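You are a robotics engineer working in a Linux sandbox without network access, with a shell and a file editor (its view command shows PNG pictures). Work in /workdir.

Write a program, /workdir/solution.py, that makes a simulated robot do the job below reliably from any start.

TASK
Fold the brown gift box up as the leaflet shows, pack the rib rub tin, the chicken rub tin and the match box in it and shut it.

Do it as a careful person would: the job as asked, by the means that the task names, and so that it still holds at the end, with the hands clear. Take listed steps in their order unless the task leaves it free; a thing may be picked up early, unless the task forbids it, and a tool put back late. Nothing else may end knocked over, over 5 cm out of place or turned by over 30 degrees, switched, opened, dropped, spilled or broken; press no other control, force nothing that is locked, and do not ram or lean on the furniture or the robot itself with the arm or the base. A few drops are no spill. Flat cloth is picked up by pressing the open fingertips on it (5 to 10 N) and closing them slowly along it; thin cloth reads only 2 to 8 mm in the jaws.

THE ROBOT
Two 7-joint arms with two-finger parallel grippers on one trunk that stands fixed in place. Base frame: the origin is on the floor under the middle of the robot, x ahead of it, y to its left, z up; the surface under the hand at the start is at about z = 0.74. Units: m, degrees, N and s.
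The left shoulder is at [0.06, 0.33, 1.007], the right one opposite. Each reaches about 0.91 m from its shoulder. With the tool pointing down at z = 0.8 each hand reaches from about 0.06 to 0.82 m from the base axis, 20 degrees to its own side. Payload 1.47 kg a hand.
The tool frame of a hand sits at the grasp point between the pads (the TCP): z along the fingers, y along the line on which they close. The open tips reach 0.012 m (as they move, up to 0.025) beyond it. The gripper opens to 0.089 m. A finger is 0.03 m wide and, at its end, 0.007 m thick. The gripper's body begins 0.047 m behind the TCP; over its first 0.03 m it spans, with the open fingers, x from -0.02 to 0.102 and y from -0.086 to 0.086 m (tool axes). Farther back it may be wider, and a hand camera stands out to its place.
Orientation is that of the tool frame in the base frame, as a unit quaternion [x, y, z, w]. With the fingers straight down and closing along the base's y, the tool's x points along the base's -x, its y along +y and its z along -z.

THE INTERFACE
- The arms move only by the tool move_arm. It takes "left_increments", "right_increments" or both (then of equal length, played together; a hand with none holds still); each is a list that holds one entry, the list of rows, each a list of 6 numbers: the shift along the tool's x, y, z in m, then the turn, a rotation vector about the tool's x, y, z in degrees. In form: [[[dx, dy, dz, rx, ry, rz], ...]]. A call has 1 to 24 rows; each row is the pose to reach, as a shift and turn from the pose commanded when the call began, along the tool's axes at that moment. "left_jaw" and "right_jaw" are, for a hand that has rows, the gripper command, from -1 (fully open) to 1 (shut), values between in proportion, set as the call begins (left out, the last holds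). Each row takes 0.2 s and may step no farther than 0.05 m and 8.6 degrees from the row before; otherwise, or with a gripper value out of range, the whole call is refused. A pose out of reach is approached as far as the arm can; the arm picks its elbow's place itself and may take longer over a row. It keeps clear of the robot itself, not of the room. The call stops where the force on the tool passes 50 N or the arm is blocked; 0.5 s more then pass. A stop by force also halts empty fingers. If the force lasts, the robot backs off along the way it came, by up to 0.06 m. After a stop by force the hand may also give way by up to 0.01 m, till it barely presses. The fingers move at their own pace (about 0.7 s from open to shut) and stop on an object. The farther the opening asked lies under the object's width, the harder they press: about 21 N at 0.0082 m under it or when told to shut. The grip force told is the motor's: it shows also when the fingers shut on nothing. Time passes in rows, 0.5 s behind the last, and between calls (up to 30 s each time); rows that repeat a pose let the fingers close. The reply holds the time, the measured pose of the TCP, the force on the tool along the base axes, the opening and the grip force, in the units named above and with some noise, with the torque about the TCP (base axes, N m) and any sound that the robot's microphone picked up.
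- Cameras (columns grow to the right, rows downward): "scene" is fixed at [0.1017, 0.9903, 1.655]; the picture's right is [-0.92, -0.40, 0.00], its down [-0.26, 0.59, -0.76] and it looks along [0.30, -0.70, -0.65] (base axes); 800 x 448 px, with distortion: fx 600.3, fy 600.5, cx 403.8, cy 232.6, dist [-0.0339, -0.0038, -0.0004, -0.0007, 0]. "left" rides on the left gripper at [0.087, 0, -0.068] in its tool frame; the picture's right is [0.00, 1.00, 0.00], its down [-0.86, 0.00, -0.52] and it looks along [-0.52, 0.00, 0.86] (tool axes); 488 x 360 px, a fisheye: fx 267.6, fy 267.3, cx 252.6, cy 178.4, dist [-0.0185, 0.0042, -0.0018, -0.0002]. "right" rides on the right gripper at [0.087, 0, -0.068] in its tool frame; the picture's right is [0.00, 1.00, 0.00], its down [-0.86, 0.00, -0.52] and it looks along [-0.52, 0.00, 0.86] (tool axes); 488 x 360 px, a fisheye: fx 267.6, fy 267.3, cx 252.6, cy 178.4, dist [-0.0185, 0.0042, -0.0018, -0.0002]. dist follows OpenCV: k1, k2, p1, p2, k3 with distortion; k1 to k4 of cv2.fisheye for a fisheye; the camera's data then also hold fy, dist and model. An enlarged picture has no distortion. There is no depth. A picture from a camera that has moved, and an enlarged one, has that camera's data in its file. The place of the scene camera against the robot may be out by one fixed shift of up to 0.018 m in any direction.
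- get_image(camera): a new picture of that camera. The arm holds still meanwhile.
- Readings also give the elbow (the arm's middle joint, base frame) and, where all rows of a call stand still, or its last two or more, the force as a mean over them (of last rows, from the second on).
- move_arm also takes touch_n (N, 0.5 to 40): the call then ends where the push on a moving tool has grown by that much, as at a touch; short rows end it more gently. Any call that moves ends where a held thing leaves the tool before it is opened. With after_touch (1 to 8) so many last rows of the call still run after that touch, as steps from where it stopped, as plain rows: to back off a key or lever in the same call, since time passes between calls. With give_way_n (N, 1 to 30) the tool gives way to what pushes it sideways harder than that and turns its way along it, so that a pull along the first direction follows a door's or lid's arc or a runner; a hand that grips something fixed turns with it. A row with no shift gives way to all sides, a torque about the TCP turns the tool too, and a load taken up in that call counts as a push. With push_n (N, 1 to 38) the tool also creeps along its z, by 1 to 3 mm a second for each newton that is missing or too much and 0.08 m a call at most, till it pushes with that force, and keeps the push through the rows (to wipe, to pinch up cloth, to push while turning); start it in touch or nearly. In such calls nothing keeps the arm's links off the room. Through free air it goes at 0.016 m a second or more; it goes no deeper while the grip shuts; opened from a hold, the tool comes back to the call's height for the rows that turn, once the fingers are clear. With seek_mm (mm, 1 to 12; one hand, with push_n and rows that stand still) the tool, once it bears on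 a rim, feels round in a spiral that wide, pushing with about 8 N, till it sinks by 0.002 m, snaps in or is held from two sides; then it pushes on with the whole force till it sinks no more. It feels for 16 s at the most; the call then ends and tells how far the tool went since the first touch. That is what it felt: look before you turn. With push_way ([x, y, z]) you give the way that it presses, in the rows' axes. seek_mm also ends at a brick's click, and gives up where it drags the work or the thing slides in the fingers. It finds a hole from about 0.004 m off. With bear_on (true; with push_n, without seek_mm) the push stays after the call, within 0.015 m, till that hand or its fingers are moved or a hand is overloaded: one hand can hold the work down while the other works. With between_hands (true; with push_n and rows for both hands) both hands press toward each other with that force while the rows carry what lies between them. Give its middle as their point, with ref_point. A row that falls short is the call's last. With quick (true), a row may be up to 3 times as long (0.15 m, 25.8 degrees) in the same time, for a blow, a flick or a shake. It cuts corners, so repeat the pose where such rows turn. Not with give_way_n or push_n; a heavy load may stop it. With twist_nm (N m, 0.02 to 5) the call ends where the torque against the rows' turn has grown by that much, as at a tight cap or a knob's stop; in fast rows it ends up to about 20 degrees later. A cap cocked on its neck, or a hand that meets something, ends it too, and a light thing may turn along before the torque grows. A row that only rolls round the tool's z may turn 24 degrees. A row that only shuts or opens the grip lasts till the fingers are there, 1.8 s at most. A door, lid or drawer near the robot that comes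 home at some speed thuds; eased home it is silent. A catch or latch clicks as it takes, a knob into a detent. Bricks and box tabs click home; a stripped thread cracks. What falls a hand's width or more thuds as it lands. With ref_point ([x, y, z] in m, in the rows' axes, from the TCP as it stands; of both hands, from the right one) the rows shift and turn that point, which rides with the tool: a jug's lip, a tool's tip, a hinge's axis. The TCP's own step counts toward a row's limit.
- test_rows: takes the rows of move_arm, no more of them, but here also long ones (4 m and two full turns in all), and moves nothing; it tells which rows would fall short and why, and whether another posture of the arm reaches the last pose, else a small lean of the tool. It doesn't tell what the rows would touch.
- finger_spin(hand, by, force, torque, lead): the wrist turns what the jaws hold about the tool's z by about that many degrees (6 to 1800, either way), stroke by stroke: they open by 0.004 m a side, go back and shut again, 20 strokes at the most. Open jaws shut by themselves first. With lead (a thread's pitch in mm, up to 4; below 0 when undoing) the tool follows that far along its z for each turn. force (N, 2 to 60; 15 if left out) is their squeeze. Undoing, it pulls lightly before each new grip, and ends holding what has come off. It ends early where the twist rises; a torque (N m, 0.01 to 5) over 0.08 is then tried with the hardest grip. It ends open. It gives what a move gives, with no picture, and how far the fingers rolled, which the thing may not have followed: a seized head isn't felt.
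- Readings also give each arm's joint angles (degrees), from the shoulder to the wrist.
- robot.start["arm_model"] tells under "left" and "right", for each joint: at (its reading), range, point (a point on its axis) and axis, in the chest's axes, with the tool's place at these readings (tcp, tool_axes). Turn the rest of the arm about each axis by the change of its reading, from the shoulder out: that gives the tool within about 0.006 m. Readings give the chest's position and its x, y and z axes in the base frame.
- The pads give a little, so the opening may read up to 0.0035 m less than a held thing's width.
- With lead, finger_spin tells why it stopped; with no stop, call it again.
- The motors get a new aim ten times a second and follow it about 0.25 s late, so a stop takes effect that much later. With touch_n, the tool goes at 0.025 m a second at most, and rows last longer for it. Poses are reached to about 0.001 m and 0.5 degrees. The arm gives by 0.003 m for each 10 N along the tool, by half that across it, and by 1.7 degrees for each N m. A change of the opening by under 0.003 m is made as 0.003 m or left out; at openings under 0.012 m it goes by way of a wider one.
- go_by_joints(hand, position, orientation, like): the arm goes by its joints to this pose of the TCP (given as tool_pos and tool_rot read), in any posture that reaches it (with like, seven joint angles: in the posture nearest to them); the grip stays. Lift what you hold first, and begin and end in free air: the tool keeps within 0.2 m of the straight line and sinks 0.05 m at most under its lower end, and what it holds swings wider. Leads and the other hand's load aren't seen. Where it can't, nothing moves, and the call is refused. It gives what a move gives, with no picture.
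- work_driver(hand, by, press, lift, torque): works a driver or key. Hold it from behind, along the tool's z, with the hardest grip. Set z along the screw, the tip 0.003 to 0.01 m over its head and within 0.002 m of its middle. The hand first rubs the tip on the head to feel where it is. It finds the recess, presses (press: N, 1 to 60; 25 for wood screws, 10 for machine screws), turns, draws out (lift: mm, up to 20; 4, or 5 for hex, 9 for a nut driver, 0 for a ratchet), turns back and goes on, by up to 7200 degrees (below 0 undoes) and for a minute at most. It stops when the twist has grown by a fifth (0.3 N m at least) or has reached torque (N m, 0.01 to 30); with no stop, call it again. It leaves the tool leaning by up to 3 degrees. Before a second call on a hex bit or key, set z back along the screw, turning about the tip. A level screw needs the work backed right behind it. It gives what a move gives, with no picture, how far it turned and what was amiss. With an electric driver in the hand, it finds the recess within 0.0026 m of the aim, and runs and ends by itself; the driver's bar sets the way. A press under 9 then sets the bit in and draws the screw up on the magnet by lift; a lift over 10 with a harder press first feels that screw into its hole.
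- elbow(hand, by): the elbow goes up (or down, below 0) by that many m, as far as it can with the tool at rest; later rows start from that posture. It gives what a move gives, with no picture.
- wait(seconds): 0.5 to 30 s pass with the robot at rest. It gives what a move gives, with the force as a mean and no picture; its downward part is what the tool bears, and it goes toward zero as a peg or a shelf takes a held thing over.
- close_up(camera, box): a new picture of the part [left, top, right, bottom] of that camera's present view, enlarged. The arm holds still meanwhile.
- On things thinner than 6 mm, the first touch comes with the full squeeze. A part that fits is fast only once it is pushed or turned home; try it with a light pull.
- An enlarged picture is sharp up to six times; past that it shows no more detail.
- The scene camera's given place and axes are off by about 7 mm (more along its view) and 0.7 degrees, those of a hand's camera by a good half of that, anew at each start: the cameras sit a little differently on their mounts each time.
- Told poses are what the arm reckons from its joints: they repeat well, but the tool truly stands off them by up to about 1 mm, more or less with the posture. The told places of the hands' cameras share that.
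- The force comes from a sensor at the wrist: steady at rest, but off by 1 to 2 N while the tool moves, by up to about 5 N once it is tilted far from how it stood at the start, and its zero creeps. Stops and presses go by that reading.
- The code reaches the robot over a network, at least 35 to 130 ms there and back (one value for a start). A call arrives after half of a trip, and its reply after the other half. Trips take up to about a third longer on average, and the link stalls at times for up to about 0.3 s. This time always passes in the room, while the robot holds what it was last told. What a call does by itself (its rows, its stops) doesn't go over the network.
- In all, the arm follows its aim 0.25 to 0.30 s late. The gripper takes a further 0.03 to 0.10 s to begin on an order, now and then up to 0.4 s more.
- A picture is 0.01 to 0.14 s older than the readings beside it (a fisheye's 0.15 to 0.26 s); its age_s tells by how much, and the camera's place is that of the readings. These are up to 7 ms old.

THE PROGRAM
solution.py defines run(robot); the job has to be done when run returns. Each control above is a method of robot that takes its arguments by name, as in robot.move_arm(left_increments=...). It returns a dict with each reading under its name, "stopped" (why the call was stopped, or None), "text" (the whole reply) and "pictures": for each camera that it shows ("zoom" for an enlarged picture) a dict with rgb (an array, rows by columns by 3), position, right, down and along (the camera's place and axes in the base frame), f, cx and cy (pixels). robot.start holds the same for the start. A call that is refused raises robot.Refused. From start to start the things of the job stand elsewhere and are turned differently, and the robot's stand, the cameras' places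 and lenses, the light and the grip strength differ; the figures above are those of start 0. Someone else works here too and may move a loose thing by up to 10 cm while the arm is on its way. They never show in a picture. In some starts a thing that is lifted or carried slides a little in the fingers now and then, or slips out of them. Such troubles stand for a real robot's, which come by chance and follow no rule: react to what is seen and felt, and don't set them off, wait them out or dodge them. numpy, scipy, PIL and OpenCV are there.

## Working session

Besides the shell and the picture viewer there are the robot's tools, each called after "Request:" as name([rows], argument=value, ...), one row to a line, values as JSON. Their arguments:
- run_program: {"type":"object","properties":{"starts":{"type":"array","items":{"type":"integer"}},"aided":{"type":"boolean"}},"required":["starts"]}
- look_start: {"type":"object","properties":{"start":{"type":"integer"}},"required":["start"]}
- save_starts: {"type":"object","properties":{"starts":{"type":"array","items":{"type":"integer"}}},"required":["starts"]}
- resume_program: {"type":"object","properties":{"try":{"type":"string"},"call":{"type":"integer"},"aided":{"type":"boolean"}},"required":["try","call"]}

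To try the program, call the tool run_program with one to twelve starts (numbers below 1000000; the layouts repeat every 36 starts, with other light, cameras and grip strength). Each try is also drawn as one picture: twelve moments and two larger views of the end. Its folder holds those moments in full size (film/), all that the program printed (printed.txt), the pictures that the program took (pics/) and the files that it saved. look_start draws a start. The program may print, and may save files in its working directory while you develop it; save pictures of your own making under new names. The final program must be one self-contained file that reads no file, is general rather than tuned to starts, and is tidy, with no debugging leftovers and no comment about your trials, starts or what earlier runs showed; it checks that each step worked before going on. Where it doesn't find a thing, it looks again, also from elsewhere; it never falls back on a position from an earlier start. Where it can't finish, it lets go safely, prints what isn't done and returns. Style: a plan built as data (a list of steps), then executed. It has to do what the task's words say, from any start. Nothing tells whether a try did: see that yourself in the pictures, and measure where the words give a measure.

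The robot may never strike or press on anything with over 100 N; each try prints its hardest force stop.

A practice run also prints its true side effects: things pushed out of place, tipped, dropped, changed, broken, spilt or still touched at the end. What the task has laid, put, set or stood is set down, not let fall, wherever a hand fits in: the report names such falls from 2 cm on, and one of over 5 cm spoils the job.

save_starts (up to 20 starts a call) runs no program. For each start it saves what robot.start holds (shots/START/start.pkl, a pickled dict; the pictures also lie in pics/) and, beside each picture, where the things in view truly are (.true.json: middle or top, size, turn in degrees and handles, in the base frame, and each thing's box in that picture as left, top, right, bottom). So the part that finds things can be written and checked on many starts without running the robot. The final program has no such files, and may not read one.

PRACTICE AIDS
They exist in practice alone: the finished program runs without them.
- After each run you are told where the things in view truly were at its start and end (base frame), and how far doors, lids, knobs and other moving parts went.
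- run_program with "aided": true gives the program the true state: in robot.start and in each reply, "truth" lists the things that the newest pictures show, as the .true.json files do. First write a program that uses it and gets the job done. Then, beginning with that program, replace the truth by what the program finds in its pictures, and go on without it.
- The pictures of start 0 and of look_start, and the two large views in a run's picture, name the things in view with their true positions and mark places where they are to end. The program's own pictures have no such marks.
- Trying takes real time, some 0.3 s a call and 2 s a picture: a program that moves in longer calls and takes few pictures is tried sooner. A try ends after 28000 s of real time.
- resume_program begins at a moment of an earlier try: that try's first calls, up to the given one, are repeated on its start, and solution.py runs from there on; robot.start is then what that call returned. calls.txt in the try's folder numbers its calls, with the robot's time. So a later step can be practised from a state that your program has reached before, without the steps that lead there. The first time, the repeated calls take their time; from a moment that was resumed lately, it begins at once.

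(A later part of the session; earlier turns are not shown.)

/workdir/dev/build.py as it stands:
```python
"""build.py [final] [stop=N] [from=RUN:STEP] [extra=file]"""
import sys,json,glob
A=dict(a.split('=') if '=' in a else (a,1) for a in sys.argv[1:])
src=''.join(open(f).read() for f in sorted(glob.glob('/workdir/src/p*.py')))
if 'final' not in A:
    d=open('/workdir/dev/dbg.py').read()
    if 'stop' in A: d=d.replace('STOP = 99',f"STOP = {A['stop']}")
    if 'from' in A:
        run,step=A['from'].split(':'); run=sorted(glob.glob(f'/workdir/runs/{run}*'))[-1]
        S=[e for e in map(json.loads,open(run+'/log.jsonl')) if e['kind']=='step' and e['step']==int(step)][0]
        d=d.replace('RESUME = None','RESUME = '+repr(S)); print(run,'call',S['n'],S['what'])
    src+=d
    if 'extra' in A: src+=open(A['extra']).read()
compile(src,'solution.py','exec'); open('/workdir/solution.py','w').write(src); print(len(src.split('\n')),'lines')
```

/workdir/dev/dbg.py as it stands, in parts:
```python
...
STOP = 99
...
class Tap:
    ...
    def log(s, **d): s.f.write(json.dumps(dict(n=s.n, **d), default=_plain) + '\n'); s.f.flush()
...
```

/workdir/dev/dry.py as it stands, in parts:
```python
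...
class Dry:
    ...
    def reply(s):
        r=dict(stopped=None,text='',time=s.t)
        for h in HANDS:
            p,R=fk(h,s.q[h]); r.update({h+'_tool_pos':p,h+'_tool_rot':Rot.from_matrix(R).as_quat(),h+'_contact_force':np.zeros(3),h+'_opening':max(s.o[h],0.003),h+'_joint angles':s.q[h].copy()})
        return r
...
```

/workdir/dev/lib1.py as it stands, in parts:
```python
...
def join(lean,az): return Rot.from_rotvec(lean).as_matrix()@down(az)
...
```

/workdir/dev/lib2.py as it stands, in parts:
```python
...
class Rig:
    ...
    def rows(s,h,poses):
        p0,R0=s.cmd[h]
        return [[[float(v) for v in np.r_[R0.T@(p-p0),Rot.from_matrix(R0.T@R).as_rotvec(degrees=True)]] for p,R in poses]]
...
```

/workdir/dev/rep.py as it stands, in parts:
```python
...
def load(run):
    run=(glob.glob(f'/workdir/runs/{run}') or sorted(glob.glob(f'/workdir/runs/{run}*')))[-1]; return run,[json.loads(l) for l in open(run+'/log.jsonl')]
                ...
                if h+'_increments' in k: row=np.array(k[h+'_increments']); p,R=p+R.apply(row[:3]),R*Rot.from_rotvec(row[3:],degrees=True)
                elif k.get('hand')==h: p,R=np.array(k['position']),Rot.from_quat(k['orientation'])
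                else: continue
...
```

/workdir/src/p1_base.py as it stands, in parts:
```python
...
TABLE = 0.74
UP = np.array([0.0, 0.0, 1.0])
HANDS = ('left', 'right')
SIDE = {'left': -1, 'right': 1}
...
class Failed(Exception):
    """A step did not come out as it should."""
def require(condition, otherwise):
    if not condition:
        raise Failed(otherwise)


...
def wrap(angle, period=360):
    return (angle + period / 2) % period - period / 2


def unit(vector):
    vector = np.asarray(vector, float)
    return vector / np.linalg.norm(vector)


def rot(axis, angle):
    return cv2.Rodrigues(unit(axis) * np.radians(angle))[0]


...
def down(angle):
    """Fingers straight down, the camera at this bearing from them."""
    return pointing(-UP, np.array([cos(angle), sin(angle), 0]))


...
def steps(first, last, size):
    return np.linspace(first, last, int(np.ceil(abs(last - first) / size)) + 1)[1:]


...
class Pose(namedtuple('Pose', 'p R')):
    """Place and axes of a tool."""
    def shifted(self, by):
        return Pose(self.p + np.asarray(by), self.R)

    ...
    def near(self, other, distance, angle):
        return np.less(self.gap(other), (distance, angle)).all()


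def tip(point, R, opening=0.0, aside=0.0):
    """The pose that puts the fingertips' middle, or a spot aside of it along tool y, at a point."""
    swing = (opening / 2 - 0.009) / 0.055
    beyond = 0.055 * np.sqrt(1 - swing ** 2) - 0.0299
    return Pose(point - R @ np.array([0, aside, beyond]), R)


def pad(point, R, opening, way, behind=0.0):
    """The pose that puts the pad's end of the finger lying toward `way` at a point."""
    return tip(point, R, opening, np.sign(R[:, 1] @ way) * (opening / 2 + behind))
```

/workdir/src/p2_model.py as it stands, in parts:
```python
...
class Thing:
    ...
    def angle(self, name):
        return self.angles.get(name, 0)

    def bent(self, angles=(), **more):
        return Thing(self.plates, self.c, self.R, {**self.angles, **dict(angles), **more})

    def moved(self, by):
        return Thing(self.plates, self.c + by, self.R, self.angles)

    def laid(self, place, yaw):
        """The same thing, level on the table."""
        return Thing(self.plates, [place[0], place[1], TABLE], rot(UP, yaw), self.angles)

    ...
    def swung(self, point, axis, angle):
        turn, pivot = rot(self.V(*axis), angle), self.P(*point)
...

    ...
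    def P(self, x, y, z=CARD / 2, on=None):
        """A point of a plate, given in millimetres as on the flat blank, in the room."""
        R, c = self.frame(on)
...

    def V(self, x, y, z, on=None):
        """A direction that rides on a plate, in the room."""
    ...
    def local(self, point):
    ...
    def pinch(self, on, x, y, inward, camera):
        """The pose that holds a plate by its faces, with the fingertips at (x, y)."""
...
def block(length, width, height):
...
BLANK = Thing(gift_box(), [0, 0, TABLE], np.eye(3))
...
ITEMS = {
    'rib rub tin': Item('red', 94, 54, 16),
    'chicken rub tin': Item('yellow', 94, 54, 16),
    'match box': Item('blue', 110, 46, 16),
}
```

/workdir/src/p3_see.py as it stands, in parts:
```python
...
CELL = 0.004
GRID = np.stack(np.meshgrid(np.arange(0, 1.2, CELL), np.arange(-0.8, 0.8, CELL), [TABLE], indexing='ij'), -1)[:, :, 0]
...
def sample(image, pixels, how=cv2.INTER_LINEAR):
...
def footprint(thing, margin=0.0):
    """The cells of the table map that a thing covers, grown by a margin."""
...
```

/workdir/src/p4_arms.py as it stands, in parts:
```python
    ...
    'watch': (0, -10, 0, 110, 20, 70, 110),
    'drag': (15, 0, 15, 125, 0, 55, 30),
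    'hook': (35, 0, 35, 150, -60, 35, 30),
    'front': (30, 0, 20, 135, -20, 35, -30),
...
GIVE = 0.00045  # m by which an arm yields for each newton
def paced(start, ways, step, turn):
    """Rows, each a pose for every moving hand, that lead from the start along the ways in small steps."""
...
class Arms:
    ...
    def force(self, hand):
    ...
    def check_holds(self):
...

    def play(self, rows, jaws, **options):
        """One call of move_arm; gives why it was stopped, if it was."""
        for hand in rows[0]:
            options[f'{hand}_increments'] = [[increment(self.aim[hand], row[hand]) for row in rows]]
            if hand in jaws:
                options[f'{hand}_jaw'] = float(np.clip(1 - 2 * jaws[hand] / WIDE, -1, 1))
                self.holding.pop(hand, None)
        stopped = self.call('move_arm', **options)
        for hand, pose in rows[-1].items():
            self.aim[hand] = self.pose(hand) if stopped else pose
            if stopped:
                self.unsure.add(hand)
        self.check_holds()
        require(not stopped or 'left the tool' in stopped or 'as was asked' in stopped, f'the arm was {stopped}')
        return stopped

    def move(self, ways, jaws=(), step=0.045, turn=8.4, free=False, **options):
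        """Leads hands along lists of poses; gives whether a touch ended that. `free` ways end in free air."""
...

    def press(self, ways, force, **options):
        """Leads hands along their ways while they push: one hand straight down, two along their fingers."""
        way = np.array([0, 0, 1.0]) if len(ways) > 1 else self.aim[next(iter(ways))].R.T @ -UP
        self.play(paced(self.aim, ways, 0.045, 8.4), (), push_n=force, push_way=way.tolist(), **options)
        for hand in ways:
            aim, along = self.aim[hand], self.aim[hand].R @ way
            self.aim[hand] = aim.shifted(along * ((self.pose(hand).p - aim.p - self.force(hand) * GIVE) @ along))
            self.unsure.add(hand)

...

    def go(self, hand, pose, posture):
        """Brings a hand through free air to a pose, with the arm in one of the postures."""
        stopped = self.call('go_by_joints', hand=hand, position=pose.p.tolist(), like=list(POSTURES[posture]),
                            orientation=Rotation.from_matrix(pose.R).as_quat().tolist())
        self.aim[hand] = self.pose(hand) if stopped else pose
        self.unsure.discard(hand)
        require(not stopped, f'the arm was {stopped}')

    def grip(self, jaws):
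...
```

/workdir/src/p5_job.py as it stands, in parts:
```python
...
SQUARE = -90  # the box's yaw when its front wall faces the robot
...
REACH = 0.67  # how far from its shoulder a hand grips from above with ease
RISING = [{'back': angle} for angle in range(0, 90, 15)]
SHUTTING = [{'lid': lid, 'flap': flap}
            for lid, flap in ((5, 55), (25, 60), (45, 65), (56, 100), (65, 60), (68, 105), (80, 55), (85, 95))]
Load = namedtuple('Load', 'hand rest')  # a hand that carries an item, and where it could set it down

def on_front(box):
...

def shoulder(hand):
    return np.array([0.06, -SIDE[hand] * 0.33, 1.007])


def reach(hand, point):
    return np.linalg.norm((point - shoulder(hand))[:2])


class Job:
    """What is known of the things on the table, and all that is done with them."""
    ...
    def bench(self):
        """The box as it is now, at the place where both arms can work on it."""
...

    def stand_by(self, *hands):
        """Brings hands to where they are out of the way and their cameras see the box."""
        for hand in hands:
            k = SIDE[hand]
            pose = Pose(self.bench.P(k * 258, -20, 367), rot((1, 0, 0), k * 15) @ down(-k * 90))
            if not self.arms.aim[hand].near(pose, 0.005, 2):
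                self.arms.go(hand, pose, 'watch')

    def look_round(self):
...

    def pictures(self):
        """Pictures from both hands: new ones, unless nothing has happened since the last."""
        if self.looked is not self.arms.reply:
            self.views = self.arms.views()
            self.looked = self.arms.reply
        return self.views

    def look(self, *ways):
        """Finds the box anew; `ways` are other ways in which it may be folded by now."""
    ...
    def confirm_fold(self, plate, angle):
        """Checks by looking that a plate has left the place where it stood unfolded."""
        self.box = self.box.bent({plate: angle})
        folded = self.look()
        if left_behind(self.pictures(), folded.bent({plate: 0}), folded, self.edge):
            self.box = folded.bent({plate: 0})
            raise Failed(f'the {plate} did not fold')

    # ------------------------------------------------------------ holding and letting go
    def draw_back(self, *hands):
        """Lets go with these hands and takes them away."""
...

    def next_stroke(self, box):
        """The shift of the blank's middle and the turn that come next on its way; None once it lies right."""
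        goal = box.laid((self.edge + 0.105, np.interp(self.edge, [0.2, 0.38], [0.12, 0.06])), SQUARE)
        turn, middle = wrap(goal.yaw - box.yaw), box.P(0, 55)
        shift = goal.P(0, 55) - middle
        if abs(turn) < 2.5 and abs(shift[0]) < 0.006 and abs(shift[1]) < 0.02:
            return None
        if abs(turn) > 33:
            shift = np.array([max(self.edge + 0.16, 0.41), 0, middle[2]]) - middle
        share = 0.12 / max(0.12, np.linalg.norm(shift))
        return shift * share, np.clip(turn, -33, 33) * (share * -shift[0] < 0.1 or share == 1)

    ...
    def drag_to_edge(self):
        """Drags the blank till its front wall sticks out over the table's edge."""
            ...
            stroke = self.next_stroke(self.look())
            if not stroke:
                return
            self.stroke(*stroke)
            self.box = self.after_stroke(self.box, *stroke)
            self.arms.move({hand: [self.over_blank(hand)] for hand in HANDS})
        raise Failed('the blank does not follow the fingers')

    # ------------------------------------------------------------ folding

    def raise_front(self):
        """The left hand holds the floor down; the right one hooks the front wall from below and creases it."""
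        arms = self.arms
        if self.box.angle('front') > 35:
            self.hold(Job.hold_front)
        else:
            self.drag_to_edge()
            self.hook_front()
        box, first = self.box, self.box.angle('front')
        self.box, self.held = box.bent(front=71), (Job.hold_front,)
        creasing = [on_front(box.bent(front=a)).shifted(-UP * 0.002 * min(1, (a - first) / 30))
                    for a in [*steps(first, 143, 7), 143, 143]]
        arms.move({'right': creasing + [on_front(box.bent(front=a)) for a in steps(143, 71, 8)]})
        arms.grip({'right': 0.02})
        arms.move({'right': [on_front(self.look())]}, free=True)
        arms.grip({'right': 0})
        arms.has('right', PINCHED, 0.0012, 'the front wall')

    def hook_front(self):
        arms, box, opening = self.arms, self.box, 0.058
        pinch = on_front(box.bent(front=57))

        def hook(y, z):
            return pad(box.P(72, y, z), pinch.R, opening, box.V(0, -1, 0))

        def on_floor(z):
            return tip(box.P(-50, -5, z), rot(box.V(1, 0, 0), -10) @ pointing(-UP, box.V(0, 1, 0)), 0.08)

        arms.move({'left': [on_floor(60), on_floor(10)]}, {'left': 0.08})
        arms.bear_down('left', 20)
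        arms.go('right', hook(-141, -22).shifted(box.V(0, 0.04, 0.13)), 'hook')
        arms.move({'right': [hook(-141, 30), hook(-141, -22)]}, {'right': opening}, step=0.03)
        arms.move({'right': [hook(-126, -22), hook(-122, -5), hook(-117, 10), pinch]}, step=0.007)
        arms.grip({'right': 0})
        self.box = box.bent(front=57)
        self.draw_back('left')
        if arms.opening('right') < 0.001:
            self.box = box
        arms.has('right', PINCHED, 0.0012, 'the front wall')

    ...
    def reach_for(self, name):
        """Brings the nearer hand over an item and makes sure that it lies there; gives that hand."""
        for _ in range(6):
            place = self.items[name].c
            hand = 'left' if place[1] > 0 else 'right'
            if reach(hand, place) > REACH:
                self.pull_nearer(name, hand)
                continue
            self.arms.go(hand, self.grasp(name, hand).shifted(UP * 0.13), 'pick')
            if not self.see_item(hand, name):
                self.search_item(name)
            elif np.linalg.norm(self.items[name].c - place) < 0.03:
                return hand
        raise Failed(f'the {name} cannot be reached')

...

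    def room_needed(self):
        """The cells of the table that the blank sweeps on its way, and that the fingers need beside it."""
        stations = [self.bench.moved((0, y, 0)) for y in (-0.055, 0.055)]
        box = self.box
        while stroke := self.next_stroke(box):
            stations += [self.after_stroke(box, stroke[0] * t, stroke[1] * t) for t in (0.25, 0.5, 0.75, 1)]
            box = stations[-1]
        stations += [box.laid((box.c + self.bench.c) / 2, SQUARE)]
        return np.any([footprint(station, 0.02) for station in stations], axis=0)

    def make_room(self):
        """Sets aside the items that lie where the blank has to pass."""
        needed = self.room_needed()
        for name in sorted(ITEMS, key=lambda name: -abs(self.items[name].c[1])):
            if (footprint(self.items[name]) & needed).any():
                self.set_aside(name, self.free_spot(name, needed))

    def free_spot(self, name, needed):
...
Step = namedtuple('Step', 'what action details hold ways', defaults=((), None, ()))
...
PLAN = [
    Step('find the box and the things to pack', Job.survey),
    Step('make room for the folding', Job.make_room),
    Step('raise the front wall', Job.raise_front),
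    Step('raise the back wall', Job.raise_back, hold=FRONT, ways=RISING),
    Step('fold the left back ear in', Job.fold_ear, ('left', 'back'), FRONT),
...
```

View /tmp/a.png

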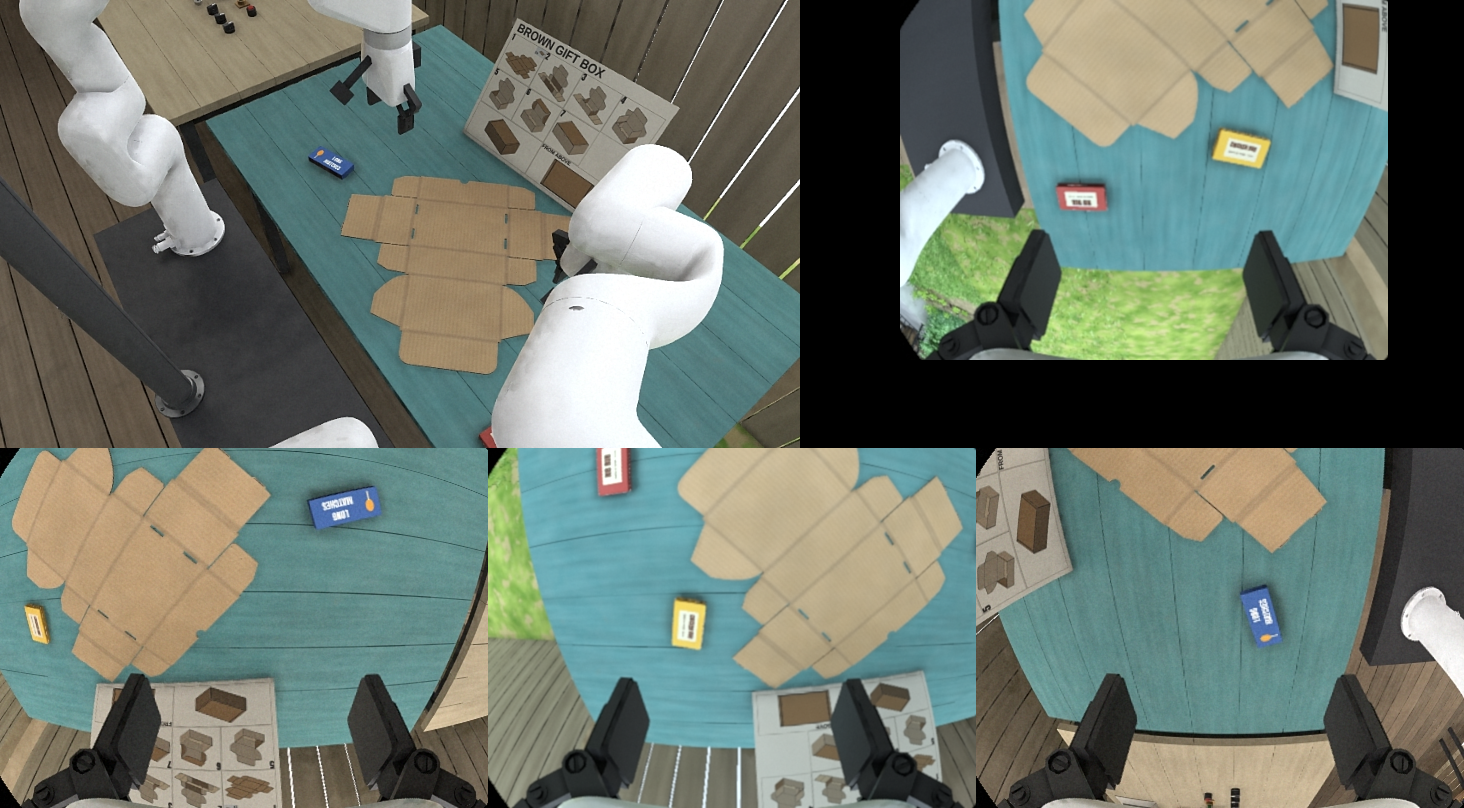

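```bash
cd /workdir && cat > /tmp/x.py <<'E'

HANDLES = np.array([((222, -62), (0, -1), (-115, 65)), ((-222, 62), (0, 1), (115, 65)),
                    ((92, 298), (1, 0), (0, -44)), ((-166.8, -98), (-1, 0), (0, 222))])
def turning(box, angle):
    for place, out, pivot in HANDLES * (np.sign(angle), 1):
        stations = [box.swung((*pivot, 0), UP, angle * t) for t in np.linspace(0, 1, 7)]
        spots = [s.P(*place, 0) + s.V(*out, 0) * (np.abs(s.V(*out, 0)) @ (0.005, 0.015, 0)) for s in stations]
        yield [spots[0] + box.V(*out, 0) * 0.008] + spots, stations, pivot
def trial(job):
    arms = job.arms; out = open('trial.txt', 'w'); job.stand_by(*HANDS); job.look()
    def slide(spots, force, o=0, yaw=None, hand=None):
        hand = hand or ('left' if np.mean(spots, axis=0)[1] > 0 else 'right'); R = down(-SIDE[hand] * 90 if yaw is None else yaw)
        arms.move({hand: [tip(spots[0] + UP * 0.06, R, o)]}, {hand: o}, free=True)
        arms.move({hand: [tip(spots[0] + UP * 0.007, R, o)]}, step=0.02)
        arms.press({hand: [arms.aim[hand]] * 8}, force)
        F0 = arms.force(hand).round(1).tolist()
        arms.move({hand: [arms.aim[hand].shifted(spot - spots[0]) for spot in spots[1:]]}, step=0.008)
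        F1 = arms.force(hand).round(1).tolist()
        arms.move({hand: [arms.aim[hand].shifted(UP * 0.04)]}, step=0.014, free=True)
        arms.move({hand: [Pose(job.bench.P(SIDE[hand] * 258, -20, 367), rot((1, 0, 0), SIDE[hand] * 15) @ down(-SIDE[hand] * 90))]})
        return hand, F0, F1, np.round(arms.reply[hand + '_joint angles']).tolist()
    def shift(axis, o, N, yaw=None):
        box = job.box; m = box.P(0, 30, 0); d = np.eye(3)[axis] * 0.1 * np.sign((0.5, 0)[axis] - m[axis])
        r = slide([m - d * 0.2, m + d * 0.8], N, o, yaw, 'left'); job.box = box.moved(d * 0.6); job.look()
        print('shift', o, N, yaw, (d * 1000)[:2], ((job.box.c - box.c) * 1000).round()[:2], round(wrap(job.box.yaw - box.yaw), 1), r, file=out, flush=True)
    def turn(i, angle):
        box = job.box; spots, stations, pivot = list(turning(box, angle))[i]
        r = slide(spots, 3); job.box = stations[-1]; job.look(); a = wrap(job.box.yaw - box.yaw)
        Q = (job.box.R @ box.R.T)[:2, :2]; c = np.linalg.solve(np.eye(2) - Q, job.box.c[:2] - Q @ box.c[:2])
        print('turn', i, angle, 'got', round(a, 1), 'pivot', pivot, box.local(np.r_[c, TABLE]).round()[:2], 'from', (spots[0] * 1000).round()[:2], (spots[-1] * 1000).round()[:2], r, file=out, flush=True)
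    for test in [lambda: shift(0, 0, 12), lambda: shift(0, 0.05, 12), lambda: shift(0, 0.05, 12), lambda: shift(1, 0, 12), lambda: shift(1, 0.05, 12), lambda: shift(1, 0.05, 20), lambda: shift(0, 0.05, 20), lambda: shift(0, 0.05, 12, 30),
                 lambda: turn(0, -30), lambda: turn(1, 30), lambda: turn(2, 30), lambda: turn(3, 30), lambda: turn(2, -30), lambda: turn(3, -30), lambda: turn(0, 8), lambda: turn(0, 45)]:
        try: test()
        except Failed as e:
            print(e, file=out, flush=True); job.draw_back(*HANDS); job.look()
PLAN[2] = Step('trial', trial); STOP = 3
E
python3 dev/build.py from=038_start23:2 extra=/tmp/x.py
```

```text
/workdir/runs/038_start23 call 40 drag
1488 lines
```

Request:
resume_program(try="038_start23", call=40, aided=true)

```text
start 23: the program ran to its end; ended at 323 s after 160 calls; force stops 1, the hardest at 68 N; side effects: none; picture: runs/042_start23/film.png
truly, at the start (base frame, m): brown gift box middle [0.551, 0.004, 0.741], turned 137.0 degrees; rib rub tin middle [0.335, -0.396, 0.748], turned 179.0 degrees; brown gift box inside top [0.548, 0.001, 0.743], turned 137.0 degrees; chicken rub tin middle [0.619, -0.294, 0.748], turned -10.0 degrees; match box middle [0.414, 0.338, 0.748], turned -72.0 degrees; brown gift box left lid wing middle [0.501, -0.231, 0.741], turned to 0.0 degrees (shut 90.0, open 0.0); brown gift box right outer wall middle [0.445, 0.103, 0.741], turned to 0.0 degrees (shut 90.0, open 0.0); brown gift box right wall top middle [0.416, 0.131, 0.741], turned to 0.0 degrees (shut 90.0, open 0.0); brown gift box tuck flap middle [0.344, -0.216, 0.741], turned to -0.0 degrees (shut 90.0, open 0.0); brown gift box right inner wall middle [0.388, 0.157, 0.741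], turned to 0.0 degrees (shut 90.0, open 0.0); brown gift box right front ear middle [0.522, 0.171, 0.741], turned to -0.0 degrees (shut 90.0, open 0.0); brown gift box left back ear middle [0.58, -0.163, 0.741], turned to 0.0 degrees (shut 90.0, open 0.0); brown gift box lid middle [0.411, -0.145, 0.741], turned to 0.0 degrees (shut 90.0, open 0.0); brown gift box right back ear middle [0.383, 0.022, 0.741], turned to 0.0 degrees (shut 90.0, open 0.0); brown gift box front wall middle [0.621, 0.079, 0.741], turned to 0.0 degrees (shut 90.0, open 0.0); brown gift box back wall middle [0.48, -0.071, 0.741], turned to -0.0 degrees (shut 90.0, open 0.0)
truly, at the end (base frame, m): brown gift box middle [0.41, -0.059, 0.742], turned -147.0 degrees; rib rub tin middle [0.335, -0.396, 0.748], turned 179.0 degrees; brown gift box inside top [0.412, -0.063, 0.743], turned -147.0 degrees; chicken rub tin middle [0.587, -0.407, 0.748], turned -9.0 degrees; match box middle [0.472, 0.405, 0.748], turned -72.0 degrees; brown gift box lid middle [0.523, -0.23, 0.742], turned to 0.1 degrees (shut 90.0, open 0.0); brown gift box right lid wing middle [0.419, -0.299, 0.742], turned to 0.3 degrees (shut 90.0, open 0.0); brown gift box back wall middle [0.467, -0.145, 0.742], turned to -0.2 degrees (shut 90.0, open 0.0); brown gift box tuck flap middle [0.577, -0.311, 0.741], turned to 0.0 degrees (shut 90.0, open 0.0); brown gift box right back ear middle [0.353, -0.218, 0.742], turned to 0.0 degrees (shut 90.0, open 0.0); brown gift box left front ear middle [0.467, 0.1, 0.742], turned to 0.1 degrees (shut 90.0, open 0.0); brown gift box left lid wing middle [0.627, -0.162, 0.742], turned to 0.2 degrees (shut 90.0, open 0.0); brown gift box left back ear middle [0.579, -0.07, 0.742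], turned to 0.0 degrees (shut 90.0, open 0.0); brown gift box right outer wall middle [0.289, -0.139, 0.742], turned to 0.2 degrees (shut 90.0, open 0.0); brown gift box left inner wall middle [0.597, 0.064, 0.742], turned to 0.0 degrees (shut 90.0, open 0.0); brown gift box left wall top middle [0.564, 0.043, 0.742], turned to -0.0 degrees (shut 90.0, open 0.0)
truly, parts that move: brown gift box left lid wing turns from 90 (shut) to 0 (open) degrees: 0 at the start, 0 to 0.2 on the way, 0.2 at the end; brown gift box right outer wall turns from 90 (shut) to 0 (open) degrees: 0 at the start, -0.3 to 0.4 on the way, 0.2 at the end; brown gift box right wall top turns from 90 (shut) to 0 (open) degrees: 0 at the start, -1.4 to 0 on the way, -0.2 at the end; brown gift box tuck flap turns from 90 (shut) to 0 (open) degrees: -0 at the start, -0 to -0 on the way, 0 at the end; brown gift box right inner wall turns from 90 (shut) to 0 (open) degrees: 0 at the start, -0.9 to 0.1 on the way, -0.4 at the end; brown gift box right front ear turns from 90 (shut) to 0 (open) degrees: -0 at the start, -0 to 1 on the way, 1 at the end; brown gift box left back ear turns from 90 (shut) to 0 (open) degrees: 0 at the start, 0 to 0 on the way, 0 at the end; brown gift box lid turns from 90 (shut) to 0 (open) degrees: 0 at the start, -0.6 to 0.1 on the way, 0.1 at the end
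end 322.4
```

```bash
cd /workdir && cat runs/042_start23/trial.txt
```

```text
shift 0 12 None [-100.   -0.] [-50.  -3.] 1.3 ('left', [-2.4, 2.1, 9.5], [3.6, 1.6, 9.9], [16.0, -13.0, -13.0, 108.0, 12.0, 83.0, 92.0])
shift 0.05 12 None [100.   0.] [53. -2.] -1.6 ('left', [-2.5, 2.7, 9.9], [-4.0, -0.3, 9.6], [9.0, -12.0, -7.0, 108.0, 14.0, 84.0, 91.0])
shift 0.05 12 None [-100.   -0.] [-46.  -2.] 2.0 ('left', [-3.2, 3.1, 9.7], [3.3, 0.9, 6.7], [14.0, -12.0, -10.0, 108.0, 13.0, 83.0, 92.0])
shift 0 12 None [  0. 100.] [ 5. 50.] 0.7 ('left', [-2.4, 2.6, 9.6], [-1.4, -3.0, 10.4], [10.0, -12.0, -8.0, 108.0, 14.0, 83.0, 91.0])
shift 0.05 12 None [  -0. -100.] [  3. -67.] -1.3 ('left', [-3.0, 2.3, 10.1], [0.1, 4.5, 8.8], [10.0, -12.0, -8.0, 108.0, 13.0, 84.0, 91.0])
shift 0.05 20 None [  0. 100.] [ 5. 69.] 1.8 ('left', [-4.3, 5.2, 15.6], [-0.4, -3.8, 9.3], [8.0, -12.0, -5.0, 109.0, 14.0, 83.0, 90.0])
shift 0.05 20 None [-100.   -0.] [-40.  -3.] 1.1 ('left', [-4.2, 4.5, 15.8], [5.5, 2.1, 14.7], [12.0, -12.0, -9.0, 108.0, 13.0, 83.0, 92.0])
shift 0.05 12 30 [100.   0.] [67.  7.] -1.9 ('left', [-2.4, 2.7, 10.6], [-4.8, -0.9, 9.6], [8.0, -12.0, -6.0, 108.0, 14.0, 83.0, 91.0])
turn 0 -30 got 0.0 pivot [115.  65.] [ 40. 266.] from [772. -28.] [ 658. -194.] ('right', [0.0, -0.1, 0.2], [-0.3, -0.1, 0.4], [8.0, -12.0, -5.0, 108.0, 14.0, 84.0, 91.0])
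turn 1 30 got 21.4 pivot [115.  65.] [96. 96.] from [ 661. -155.] [748.   4.] ('right', [-0.7, 0.1, 1.8], [0.2, -3.7, 6.7], [7.0, -12.0, -4.0, 108.0, 14.0, 83.0, 91.0])
turn 2 30 got 37.2 pivot [  0. -44.] [-25.   3.] from [ 333. -141.] [ 515. -210.] ('right', [-0.4, 0.1, 1.4], [-3.8, 0.8, 6.8], [-5.0, -12.0, 6.0, 108.0, 16.0, 84.0, 89.0])
turn 3 30 got 26.6 pivot [  0. 222.] [ -5. 267.] from [679. 237.] [486. 225.] ('left', [-0.7, 0.3, 1.2], [3.9, 1.0, 5.5], [14.0, -13.0, -10.0, 109.0, 12.0, 83.0, 92.0])
turn 2 -30 got -28.6 pivot [ -0. -44.] [ -4. -68.] from [ 719. -112.] [ 581. -253.] ('right', [-0.4, 0.0, 1.2], [2.3, 1.9, 5.5], [-7.0, -12.0, 7.0, 108.0, 17.0, 84.0, 88.0])
the arm was stopped in row 8 (left hand): the force on the tool passed its limit at 68 N (the readings are from after the stop); the commanded pose is now the measured one
turn 0 8 got 7.6 pivot [-115.   65.] [-142.   73.] from [175.  42.] [172. -16.] ('left', [0.3, -0.1, -0.6], [0.2, 0.3, -0.6], [86.0, -36.0, -61.0, 107.0, -18.0, 85.0, 118.0])
turn 0 45 got 12.8 pivot [-115.   65.] [-191.   77.] from [169. -10.] [ 273. -282.] ('right', [-0.0, 0.1, 0.1], [-1.8, 4.4, 9.2], [-108.0, 25.0, 124.0, 108.0, -7.0, 82.0, 109.0])
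```

```bash
cd /workdir && cp -r src /tmp/src_ctx7 && python3 - <<'E'
s=open('src/p5_job.py').read()

# --- strokes
s=s.replace('''def shoulder(hand):''','''def turning(box, angle):
    """The strokes in which a fingertip, sliding on the table, pushes the blank round by one of its edges."""
    for place, outward, pivot in HANDLES * (np.sign(angle), 1):
        stations = [box.swung((*pivot, 0), UP, angle * t) for t in np.linspace(0, 1, 7)]
        normals = [station.V(*outward, 0) for station in stations]
        spots = [station.P(*place, 0) + normal * (np.abs(normal) @ (0.005, 0.015, 0))
                 for station, normal in zip(stations, normals)]
        yield Stroke(np.array([spots[0] + normals[0] * 0.008, *spots]), 3, stations)


def dragging(box, shift):
    """The stroke in which a fingertip pressed on the blank drags it; the blank follows by half of the way."""
    shift = shift * min(1, 0.11 / np.linalg.norm(shift))
    first = box.P(0, 30, 0) - shift / 2
    return Stroke(np.array([first, first + 2 * shift + unit(shift) * 0.002]), 12,
                  [box.moved(shift * t) for t in np.linspace(0, 1, 5)])


def nearer_hand(points):
    return 'left' if np.mean(points[..., 1]) > 0 else 'right'


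def shoulder(hand):''')
s=s.replace('''    return np.linalg.norm((point - shoulder(hand))[:2])''','''    return np.linalg.norm((point - shoulder(hand))[..., :2], axis=-1)''')
s=s.replace('''Load = namedtuple(''','''# Edges by which the blank can be pushed round anticlockwise: the place, the way out, and what it turns about.
HANDLES = np.array([((222, -62), (0, -1), (-115, 65)), ((-222, 62), (0, 1), (115, 65)),
                    ((92, 298), (1, 0), (0, -44)), ((-167, -98), (-1, 0), (0, 235))])
Stroke = namedtuple('Stroke', 'spots force stations')  # a fingertip's way, its pressure, and how the blank will lie
Load = namedtuple(''')
a=s.index('    def next_stroke(self, box):'); b=s.index('    # ------------------------------------------------------------ folding')
s=s[:a]+'''    def allows(self, stroke):
        """Whether the finger stays on the table and in reach, and the blank between the robot and the leaflet."""
        spots, hand = stroke.spots, nearer_hand(stroke.spots)
        spans = np.array([station.rim()[0][:, 0] for station in stroke.stations])
        return ((spots[:, 0] > self.edge + 0.025) & (spots[:, 0] < self.edge + 0.45) & (SIDE[hand] * spots[:, 1] < 0.1)
                & (reach(hand, spots) > 0.31) & (reach(hand, spots) < REACH)).all() \\
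            and spans.min() >= min(0.155, spans[0].min()) and spans.max() <= max(self.edge + 0.485, spans[0].max())

    def next_stroke(self, box):
        """The stroke that comes next on the blank's way; None once its front wall sticks out over the table's edge."""
        least, most = 0.009, min(0.045, self.edge - 0.2)
        place = self.edge + 0.1395 - (least + most) / 2, np.interp(self.edge, [0.2, 0.38], [0.12, 0.06])
        goal, turn = box.laid(place, SQUARE), wrap(SQUARE - box.yaw)
        if abs(turn) < 4:
            shift = goal.P(72, -139.5) - box.P(72, -139.5)
            return dragging(box, shift) if (np.abs(shift[:2]) > ((most - least) / 2, 0.025)).any() else None
        roomy = np.array([max(self.edge + 0.17, 0.425), 0.02, TABLE])
        for limit in (50, 30, 15):
            strokes = list(filter(self.allows, turning(box, np.clip(turn, -limit, limit))))
            wanted = goal.P(0, 55, 0) if abs(turn) < limit else roomy
            if strokes:
                return min(strokes, key=lambda stroke: np.linalg.norm(stroke.stations[-1].P(0, 55, 0) - wanted))
        return dragging(box, roomy - box.P(0, 55, 0))

    def stroke(self, spots, force):
        arms, hand = self.arms, nearer_hand(spots)
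        first = tip(spots[0], down(-SIDE[hand] * 90))
        arms.move({hand: [first.shifted(UP * 0.06)]}, {hand: 0}, free=True)
        arms.move({hand: [first.shifted(UP * 0.007)]}, step=0.02)
        arms.press({hand: [arms.aim[hand]] * 8}, force)
        require(abs(arms.pose(hand).p[2] - first.p[2] - 0.002) < 0.007, 'the finger did not come down where it should')
        arms.move({hand: [arms.aim[hand].shifted(spot - spots[0]) for spot in spots[1:]]}, step=0.008)
        arms.move({hand: [arms.aim[hand].shifted(UP * 0.04)]}, step=0.014, free=True)
        arms.move({hand: [self.watch_post(hand)]})

    def bring_to_edge(self):
        """Turns and drags the blank till its front wall sticks out over the table's edge."""
        for _ in range(STROKES):
            self.make_room()
            self.stand_by(*HANDS)
            stroke = self.next_stroke(self.look())
            if not stroke:
                return
            self.stroke(stroke.spots, stroke.force)
            self.box = stroke.stations[-1]
            self.look()
        raise Failed('the blank does not follow the finger')

'''+s[b:]
s=s.replace('''        for hand in hands:
            k = SIDE[hand]
            pose = Pose(self.bench.P(k * 258, -20, 367), rot((1, 0, 0), k * 15) @ down(-k * 90))
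            if not self.arms.aim[hand].near(pose, 0.005, 2):
                self.arms.go(hand, pose, 'watch')
''','''        for hand in hands:
            if not self.arms.aim[hand].near(self.watch_post(hand), 0.005, 2):
                self.arms.go(hand, self.watch_post(hand), 'watch')
''').replace('''    def stand_by(self, *hands):
        """Brings hands to where they are out of the way and their cameras see the box."""
''','''    def watch_post(self, hand):
        """Where a hand is out of the way and its camera sees the box."""
        k = SIDE[hand]
        return Pose(self.bench.P(k * 258, -20, 367), rot((1, 0, 0), k * 15) @ down(-k * 90))

    def stand_by(self, *hands):
''')
s=s.replace("RISING = [","STROKES = 16\nRISING = [")
a=s.index('    def room_needed(self):'); b=s.index('    def make_room(self):')
s=s[:a]+'''    def room_needed(self):
        """The cells of the table that the blank sweeps on its way, and that the fingers need beside it."""
        box, stations = self.box, [self.bench.moved((0, y, 0)) for y in (-0.055, 0.055)]
        for _ in range(STROKES):
            if stroke := self.next_stroke(box):
                stations += stroke.stations[1:] + [block(30, 30, 1).laid(stroke.spots[0], 0)]
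                box = stroke.stations[-1]
        stations += [box.laid((box.c + self.bench.c) / 2, SQUARE)]
        return np.any([footprint(station, 0.02) for station in stations], axis=0)

'''+s[b:]
s=s.replace("            hand = 'left' if place[1] > 0 else 'right'\n","            hand = nearer_hand(place)\n")
s=s.replace("self.drag_to_edge()","self.bring_to_edge()")
s=s.replace("    Step('make room for the folding', Job.make_room),\n","    Step(\"bring the blank to the table's edge\", Job.bring_to_edge),\n")

# --- hook and crease
a=s.index("        box, first = self.box, self.box.angle('front')"); b=s.index("        arms.grip({'right': 0.02})")
s=s[:a]+'''        box = self.box
        nearer = np.array([min(0, 0.48 - box.c[0]), 0, -0.002])
        self.box, self.held = box.bent(front=71), (Job.hold_front,)
        arms.move({'right': [on_front(box.bent(front=a)).shifted(nearer * np.clip((a - 71) / 30, 0, 1))
                             for a in [*steps(box.angle('front'), 143, 7), 143, 143, *steps(143, 71, 8)]]})
'''+s[b:]
a=s.index("        pinch = on_front(box.bent(front=57))"); b=s.index("        def on_floor(z):")
s=s[:a]+'''        pinch, out = on_front(box.bent(front=68)), box.V(0, -1, 0)

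        def hook(angle, depth, gap):
            rim = box.bent(front=angle).P(72, -139.5, 0, 'front')
            return pad(rim + (pinch.R[:, 2] * depth + out * gap) / 1000, pinch.R, opening, out)

'''+s[b:]
a=s.index("        arms.go('right', hook(-141, -22)"); b=s.index("        arms.grip({'right': 0})\n        self.box = box.bent(front=57)")
s=s[:a]+'''        below = hook(0, 13, 8)
        arms.go('right', below.shifted(box.V(0, 0.04, 0.12)), 'hook')
        arms.move({'right': [below.shifted(UP * 0.045), below]}, {'right': opening}, step=0.025)
        arms.move({'right': [hook(0, 13, 0), hook(0, 13, 0), hook(10, 13, -1.5), hook(25, 15, -1.5), pinch]}, step=0.007)
'''+s[b:]
s=s.replace("self.box = box.bent(front=57)","self.box = box.bent(front=68)")
open('src/p5_job.py','w').write(s)

s=open('src/p4_arms.py').read()
s=s.replace("    'drag': (15, 0, 15, 125, 0, 55, 30),\n","")
s=s.replace('''        for hand, pose in rows[-1].items():
            self.aim[hand] = self.pose(hand) if stopped else pose
            if stopped:
                self.unsure.add(hand)
        self.check_holds()
        require(not stopped or 'left the tool' in stopped or 'as was asked' in stopped, f'the arm was {stopped}')
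''','''        if not (stopped or 'push_n' in options or self.reached(rows[-1], 0.015, 6)):
            stopped = 'at the end of its reach'
        for hand, pose in rows[-1].items():
            self.aim[hand] = self.pose(hand) if stopped else pose
            if stopped or not self.reached({hand: pose}, 0.004, 2):
                self.unsure.add(hand)
        self.check_holds()
        require(not stopped or 'left the tool' in stopped or 'as was asked' in stopped, f'the arm was {stopped}')
''')
s=s.replace('''    def play(self, rows''','''    def reached(self, row, distance, angle):
        """Whether the hands stand at these poses, but for what they yield to the force on them."""
        return all(self.pose(hand).near(pose.shifted(self.force(hand) * GIVE), distance, angle)
                   for hand, pose in row.items())

    def play(self, rows''')
a=s.index("    def press(self, ways, force"); b=s.index("    def go(self")
s=s[:a]+'''    def press(self, hand, way, force, **options):
        """Leads a hand along a way while it pushes straight down."""
        downward = (self.aim[hand].R.T @ -UP).tolist()
        self.play(paced(self.aim, {hand: way}, 0.045, 8.4), (), push_n=force, push_way=downward, **options)
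        sunk = self.pose(hand).p - self.force(hand) * GIVE - self.aim[hand].p
        self.aim[hand] = self.aim[hand].shifted(UP * sunk[2])
        self.unsure.add(hand)

    def bear_down(self, hand, force):
        """Presses a hand down and keeps that up, without dragging sideways at what lies under it."""
        self.press(hand, [self.aim[hand]] * 8, force)
        eased = self.aim[hand].shifted(self.force(hand) * (1, 1, 0) * GIVE)
        self.press(hand, [eased] * 4, force, bear_on=True)

'''+s[b:]
open('src/p4_arms.py','w').write(s)
import re
s=open('src/p5_job.py').read()
s=re.sub(r"arms\.press\(\{hand: (\[.*\](?: \* \d)?)\}, ",r"arms.press(hand, \1, ",s)
open('src/p5_job.py','w').write(s)
E
grep -n "arms.press" src/p5_job.py
cat > dev/plan.py <<'E'
"""Checks the planner of the strokes on all layouts, with errors."""
import sys,json,glob
for f in ('p1_base','p2_model','p3_see','p4_arms','p5_job'): exec(open(f'/workdir/src/{f}.py').read())
rng=np.random.default_rng(0)
def layout(s):
    T={}
    for f in glob.glob(f'/workdir/shots/{s}/pics/*.true.json'):
        d=json.load(open(f)); d=d if isinstance(d,list) else d.get('things',d)
        for t in d: T[t['name']]=t
    return T
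if __name__=='__main__':
    print(json.dumps(layout(3))[:600])
E
python3 dev/plan.py; ls /workdir /workdir/dev/*.json /tmp/*.json /tmp/*.pkl 2>/dev/null; grep -n "edge" dev/e1[0-4].py dev/off*.py | head
```

```text
299:        arms.press(hand, [arms.aim[hand]] * 8, force)
447:        arms.press(hand, [astride] * 8, 15)
485:            arms.press(hand, [arms.aim[hand]] * 6, 7)
486:            arms.press(hand, [arms.aim[hand].shifted(pull * t) for t in steps(0, 1, 0.06)], 7)
{"brown gift box": {"name": "brown gift box", "centre": [0.422, -0.059, 0.741], "size": [0.216, 0.133, 0.003], "yaw": -87.0, "tilt": 0, "foot_top_z": [0.74, 0.743], "box": [106, -13, 298, 105]}, "rib rub tin": {"name": "rib rub tin", "centre": [0.383, -0.409, 0.748], "size": [0.094, 0.054, 0.016], "yaw": -69.0, "tilt": 0, "foot_top_z": [0.74, 0.756], "box": [-15, 20, 42, 92]}, "brown gift box inside": {"name": "brown gift box inside", "top": [0.426, -0.059, 0.743], "size": [0.172, 0.106], "yaw": -87.0}, "chicken rub tin": {"name": "chicken rub tin", "centre": [0.543, -0.552, 0.748], "size": [0
/workdir:
dev
pics
runs
shots
solution.py
src
start0
dev/off1.py:26:    t0=time.time(); V,M=survey(n); T=truth(n); TB=trueblank(T); e0=find_edge(V); G=find_blank(V,e0); t1=time.time()
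dev/off1.py:27:    F=fit(V,G,'card',calibrate=True); t2=time.time(); e=find_edge(V)
dev/off1.py:29:    print(n,f'edge {e:.4f} guess',err(G),'fit',err(F.thing),F.found,F.wrong,*[np.r_[M[h][:3]*1000,np.degrees(M[h][3:])] for h in HANDS],end=' ')
dev/off2.py:5:print(open('/workdir/shots/edges.txt').read() if os.path.exists('/workdir/shots/edges.txt') else 'no edges')
```

```bash
cd /workdir && cat > dev/plan.py <<'E'
"""Checks the planner of the strokes on all layouts, with errors."""
import sys,json,glob,pickle,time
for f in ('p1_base','p2_model','p3_see','p4_arms','p5_job'): exec(open(f'/workdir/src/{f}.py').read())
rng=np.random.default_rng(0)
def layout(s):
    T={}
    for f in glob.glob(f'/workdir/shots/{s}/pics/*.true.json'):
        d=json.load(open(f)); d=d.values() if isinstance(d,dict) else d
        for t in d:
            for u in (t if isinstance(t,list) else [t]):
                if isinstance(u,dict) and 'name' in u: T[u['name']]=u
    return T
def edge_of(s):
    p=pickle.load(open(f'/workdir/shots/{s}/start.pkl','rb'))['pictures']['scene']; A=np.column_stack([p[a] for a in ('right','down','along')])
    r=(GRID-p['position'])@A; u=r[...,:2]/r[...,2:]; q=(u**2).sum(-1,keepdims=True); u=u*(1+p['dist'][0]*q)*p['f']+(p['cx'],p['cy'])
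    L=np.log(sample(p['rgb'].astype(np.float32),u)+4); t=L[...,::2]-L[...,1:2]; m=(np.abs(t-(-0.38,0.03))<0.2).all(-1)
    m=cv2.medianBlur(m.astype(np.uint8),5)[:,np.abs(GRID[0,:,1])<0.5]; return max(0.22,round(np.percentile(m.argmax(0)[m.any(0)],30)*CELL,2))
def job_of(s):
    T=layout(s); j=Job.__new__(Job); j.edge=edge_of(s); b=T['brown gift box']; j.box=BLANK.laid(b['centre'],b['yaw'])
    j.items={n:block(*ITEMS[n][1:]).laid(T[n]['centre'],T[n]['yaw']) for n in ITEMS if n in T}; return j
def play(j,noise):
    box=j.box; out=[]
    for i in range(25):
        st=j.next_stroke(box)
        if not st: return out
        a=st.stations[-1]; turn=wrap(a.yaw-box.yaw); d=a.P(0,55,0)-box.P(0,55,0)
        out.append((f'{nearer_hand(st.spots)[0].upper()}{turn:.0f}' if st.force==3 else f'd{np.linalg.norm(d)*1000:.0f}'+('' if j.allows(st) else '!')))
        if noise: turn=turn*rng.uniform(.8,1.2)+(st.force!=3)*rng.normal()*np.linalg.norm(d)*25; d=d*rng.uniform(.8,1.2)+rng.normal(size=3)*(1,1,0)*0.08*np.linalg.norm(d)
        box=box.swung((0,55,0),UP,turn).moved(d)
    return out+['FAIL']
if __name__=='__main__':
    for s in range(36):
        j=job_of(s); t=time.time(); need=j.room_needed(); t=time.time()-t; N=[len(play(j,1)) for _ in range(12)]; mv=[]
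        for n in j.items:
            if (footprint(j.items[n])&need).any():
                try: sp=j.free_spot(n,need); mv.append(f'{n[0]}{np.linalg.norm(sp-j.items[n].c)*1000:.0f}'); j.items[n]=j.items[n].laid(sp,j.items[n].yaw)
                except Failed: mv.append(n[0]+'NONE')
        print(s,j.edge,j.box.P(0,55)[:2].round(2),round(j.box.yaw),' '.join(play(j,0)),'|',round(np.mean(N),1),max(N),'|',*mv,f'{t:.2f}s')
E
python3 dev/plan.py
```

```text
0 0.28 [ 0.52 -0.04] -140 L30 R20 d110 d71 | 4.8 5 | r112 c36 m54 0.05s
1 0.28 [0.49 0.01] -80 R-10 d64 | 2.0 2 | r109 m61 0.02s
2 0.31 [ 0.56 -0.05] -152 L50 R12 d110 d110 | 4.8 6 | r91 c30 m154 0.05s
3 0.35 [ 0.48 -0.06] -87 d110! d31 | 1.8 3 | m139 0.01s
4 0.27 [0.56 0.08] -55 R-35 d110 | 3.2 4 | r154 c54 0.02s
5 0.38 [0.58 0.04] -82 R-8 d24 | 1.7 2 | r34 0.02s
6 0.27 [ 0.58 -0.03] -157 L50 L17 d110 d110 | 5.1 7 | r93 c39 0.05s
7 0.35 [0.44 0.02] -85 L-5 d95 | 2.6 5 | r112 m35 0.02s
8 0.28 [ 0.52 -0.09] -65 R-25 d110 | 3.2 4 | m67 0.03s
9 0.27 [ 0.43 -0.02] -84 R-6 d110 | 2.5 4 | m125 0.02s
10 0.38 [ 0.61 -0.11] -21 R-50 R-19 d104! | 3.4 5 | c111 m221 0.04s
11 0.27 [0.47 0.13] -92 d53 | 1.1 2 | r84 c192 0.01s
12 0.32 [ 0.54 -0.05] -94 L4 d110 | 2.8 4 | c29 0.02s
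13 0.27 [0.51 0.06] -120 L30 d32 | 2.0 3 | r110 c71 0.02s
14 0.28 [0.52 0.1 ] -99 L9 d52 | 2.0 2 | c222 0.03s
15 0.37 [0.55 0.07] -58 R-15 R-17 d65 | 3.1 4 | r119 c199 m76 0.06s
16 0.38 [0.59 0.12] -140 L30 L20 d53 | 3.2 4 | r121 c255 0.05s
17 0.27 [0.48 0.1 ] -98 L8 d31 | 2.0 2 | r143 c104 0.03s
18 0.38 [ 0.61 -0.05] 56 R-30 d33 d0! d0! d0! d0! d0! d0! d0! d0! d0! d0! d0! d0! d0! d0! d0! d0! d0! d0! d0! d0! d0! d0! d0! FAIL | 26.0 26 | m100 0.53s
19 0.42 [0.63 0.01] 51 R-15 d16 d0! d0! d0! d0! d0! d0! d0! d0! d0! d0! d0! d0! d0! d0! d0! d0! d0! d0! d0! d0! d0! d0! d0! FAIL | 26.0 26 | r85 0.51s
20 0.32 [ 0.58 -0.07] -69 R-21 d110 | 2.2 3 | m126 0.02s
21 0.26 [ 0.47 -0.04] -71 R-19 d110 d33 | 2.8 4 | c112 m182 0.03s
22 0.23 [ 0.47 -0.05] -104 L14 d110 d49 | 3.2 4 | c154 0.03s
23 0.22 [ 0.51 -0.04] 137 d105 d0 d0 d0 d0 d0 d0 d0 d0 d0 d0 d0 d0 d0 d0 d0 d0 d0 d0 d0 d0 d0 d0 d0 d0 FAIL | 24.6 26 | c114 m59 0.49s
24 0.27 [ 0.5  -0.01] 39 d64 L-15 d30 L-15 d30 d0 d0 d0 d0 d0 d0 d0 d0 d0 d0 d0 d0 d0 d0 d0 d0 d0 d0 d0 d0 FAIL | 26.0 26 | c53 m27 0.51s
25 0.32 [0.56 0.07] -128 L38 d110 | 3.0 4 | r129 0.02s
26 0.23 [ 0.48 -0.09] -95 L5 d110 d100 | 3.8 6 | c42 m136 0.03s
27 0.22 [ 0.42 -0.  ] -99 R9 d102 | 3.0 5 | c162 m96 0.02s
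28 0.22 [0.47 0.11] -76 R-14 d43 | 2.2 3 | r89 c131 0.02s
29 0.22 [0.39 0.  ] -90 d110 | 1.9 3 | c139 m40 0.01s
30 0.22 [0.46 0.02] -128 L38 d74 | 3.1 4 | c38 m108 0.02s
31 0.32 [0.57 0.03] -61 R-29 d66 | 2.8 4 | r158 c35 m102 0.02s
32 0.26 [0.56 0.03] -16 R-50 L-24 d28 | 3.0 4 | c65 m69 0.04s
33 0.38 [0.53 0.09] -100 L10 d49 | 2.0 2 | r55 c178 0.02s
34 0.22 [ 0.42 -0.03] 159 R15 d22 d0 d0 d0 d0 d0 d0 d0 d0 d0 d0 d0 d0 d0 d0 d0 d0 d0 d0 d0 d0 d0 d0 d0 FAIL | 26.0 26 | m97 0.50s
35 0.32 [ 0.5  -0.01] -65 R-25 d102 | 2.8 5 | c126 m85 0.02s<string>:51: RuntimeWarning: divide by zero encountered in scalar divide
<string>:46: RuntimeWarning: invalid value encountered in divide
```

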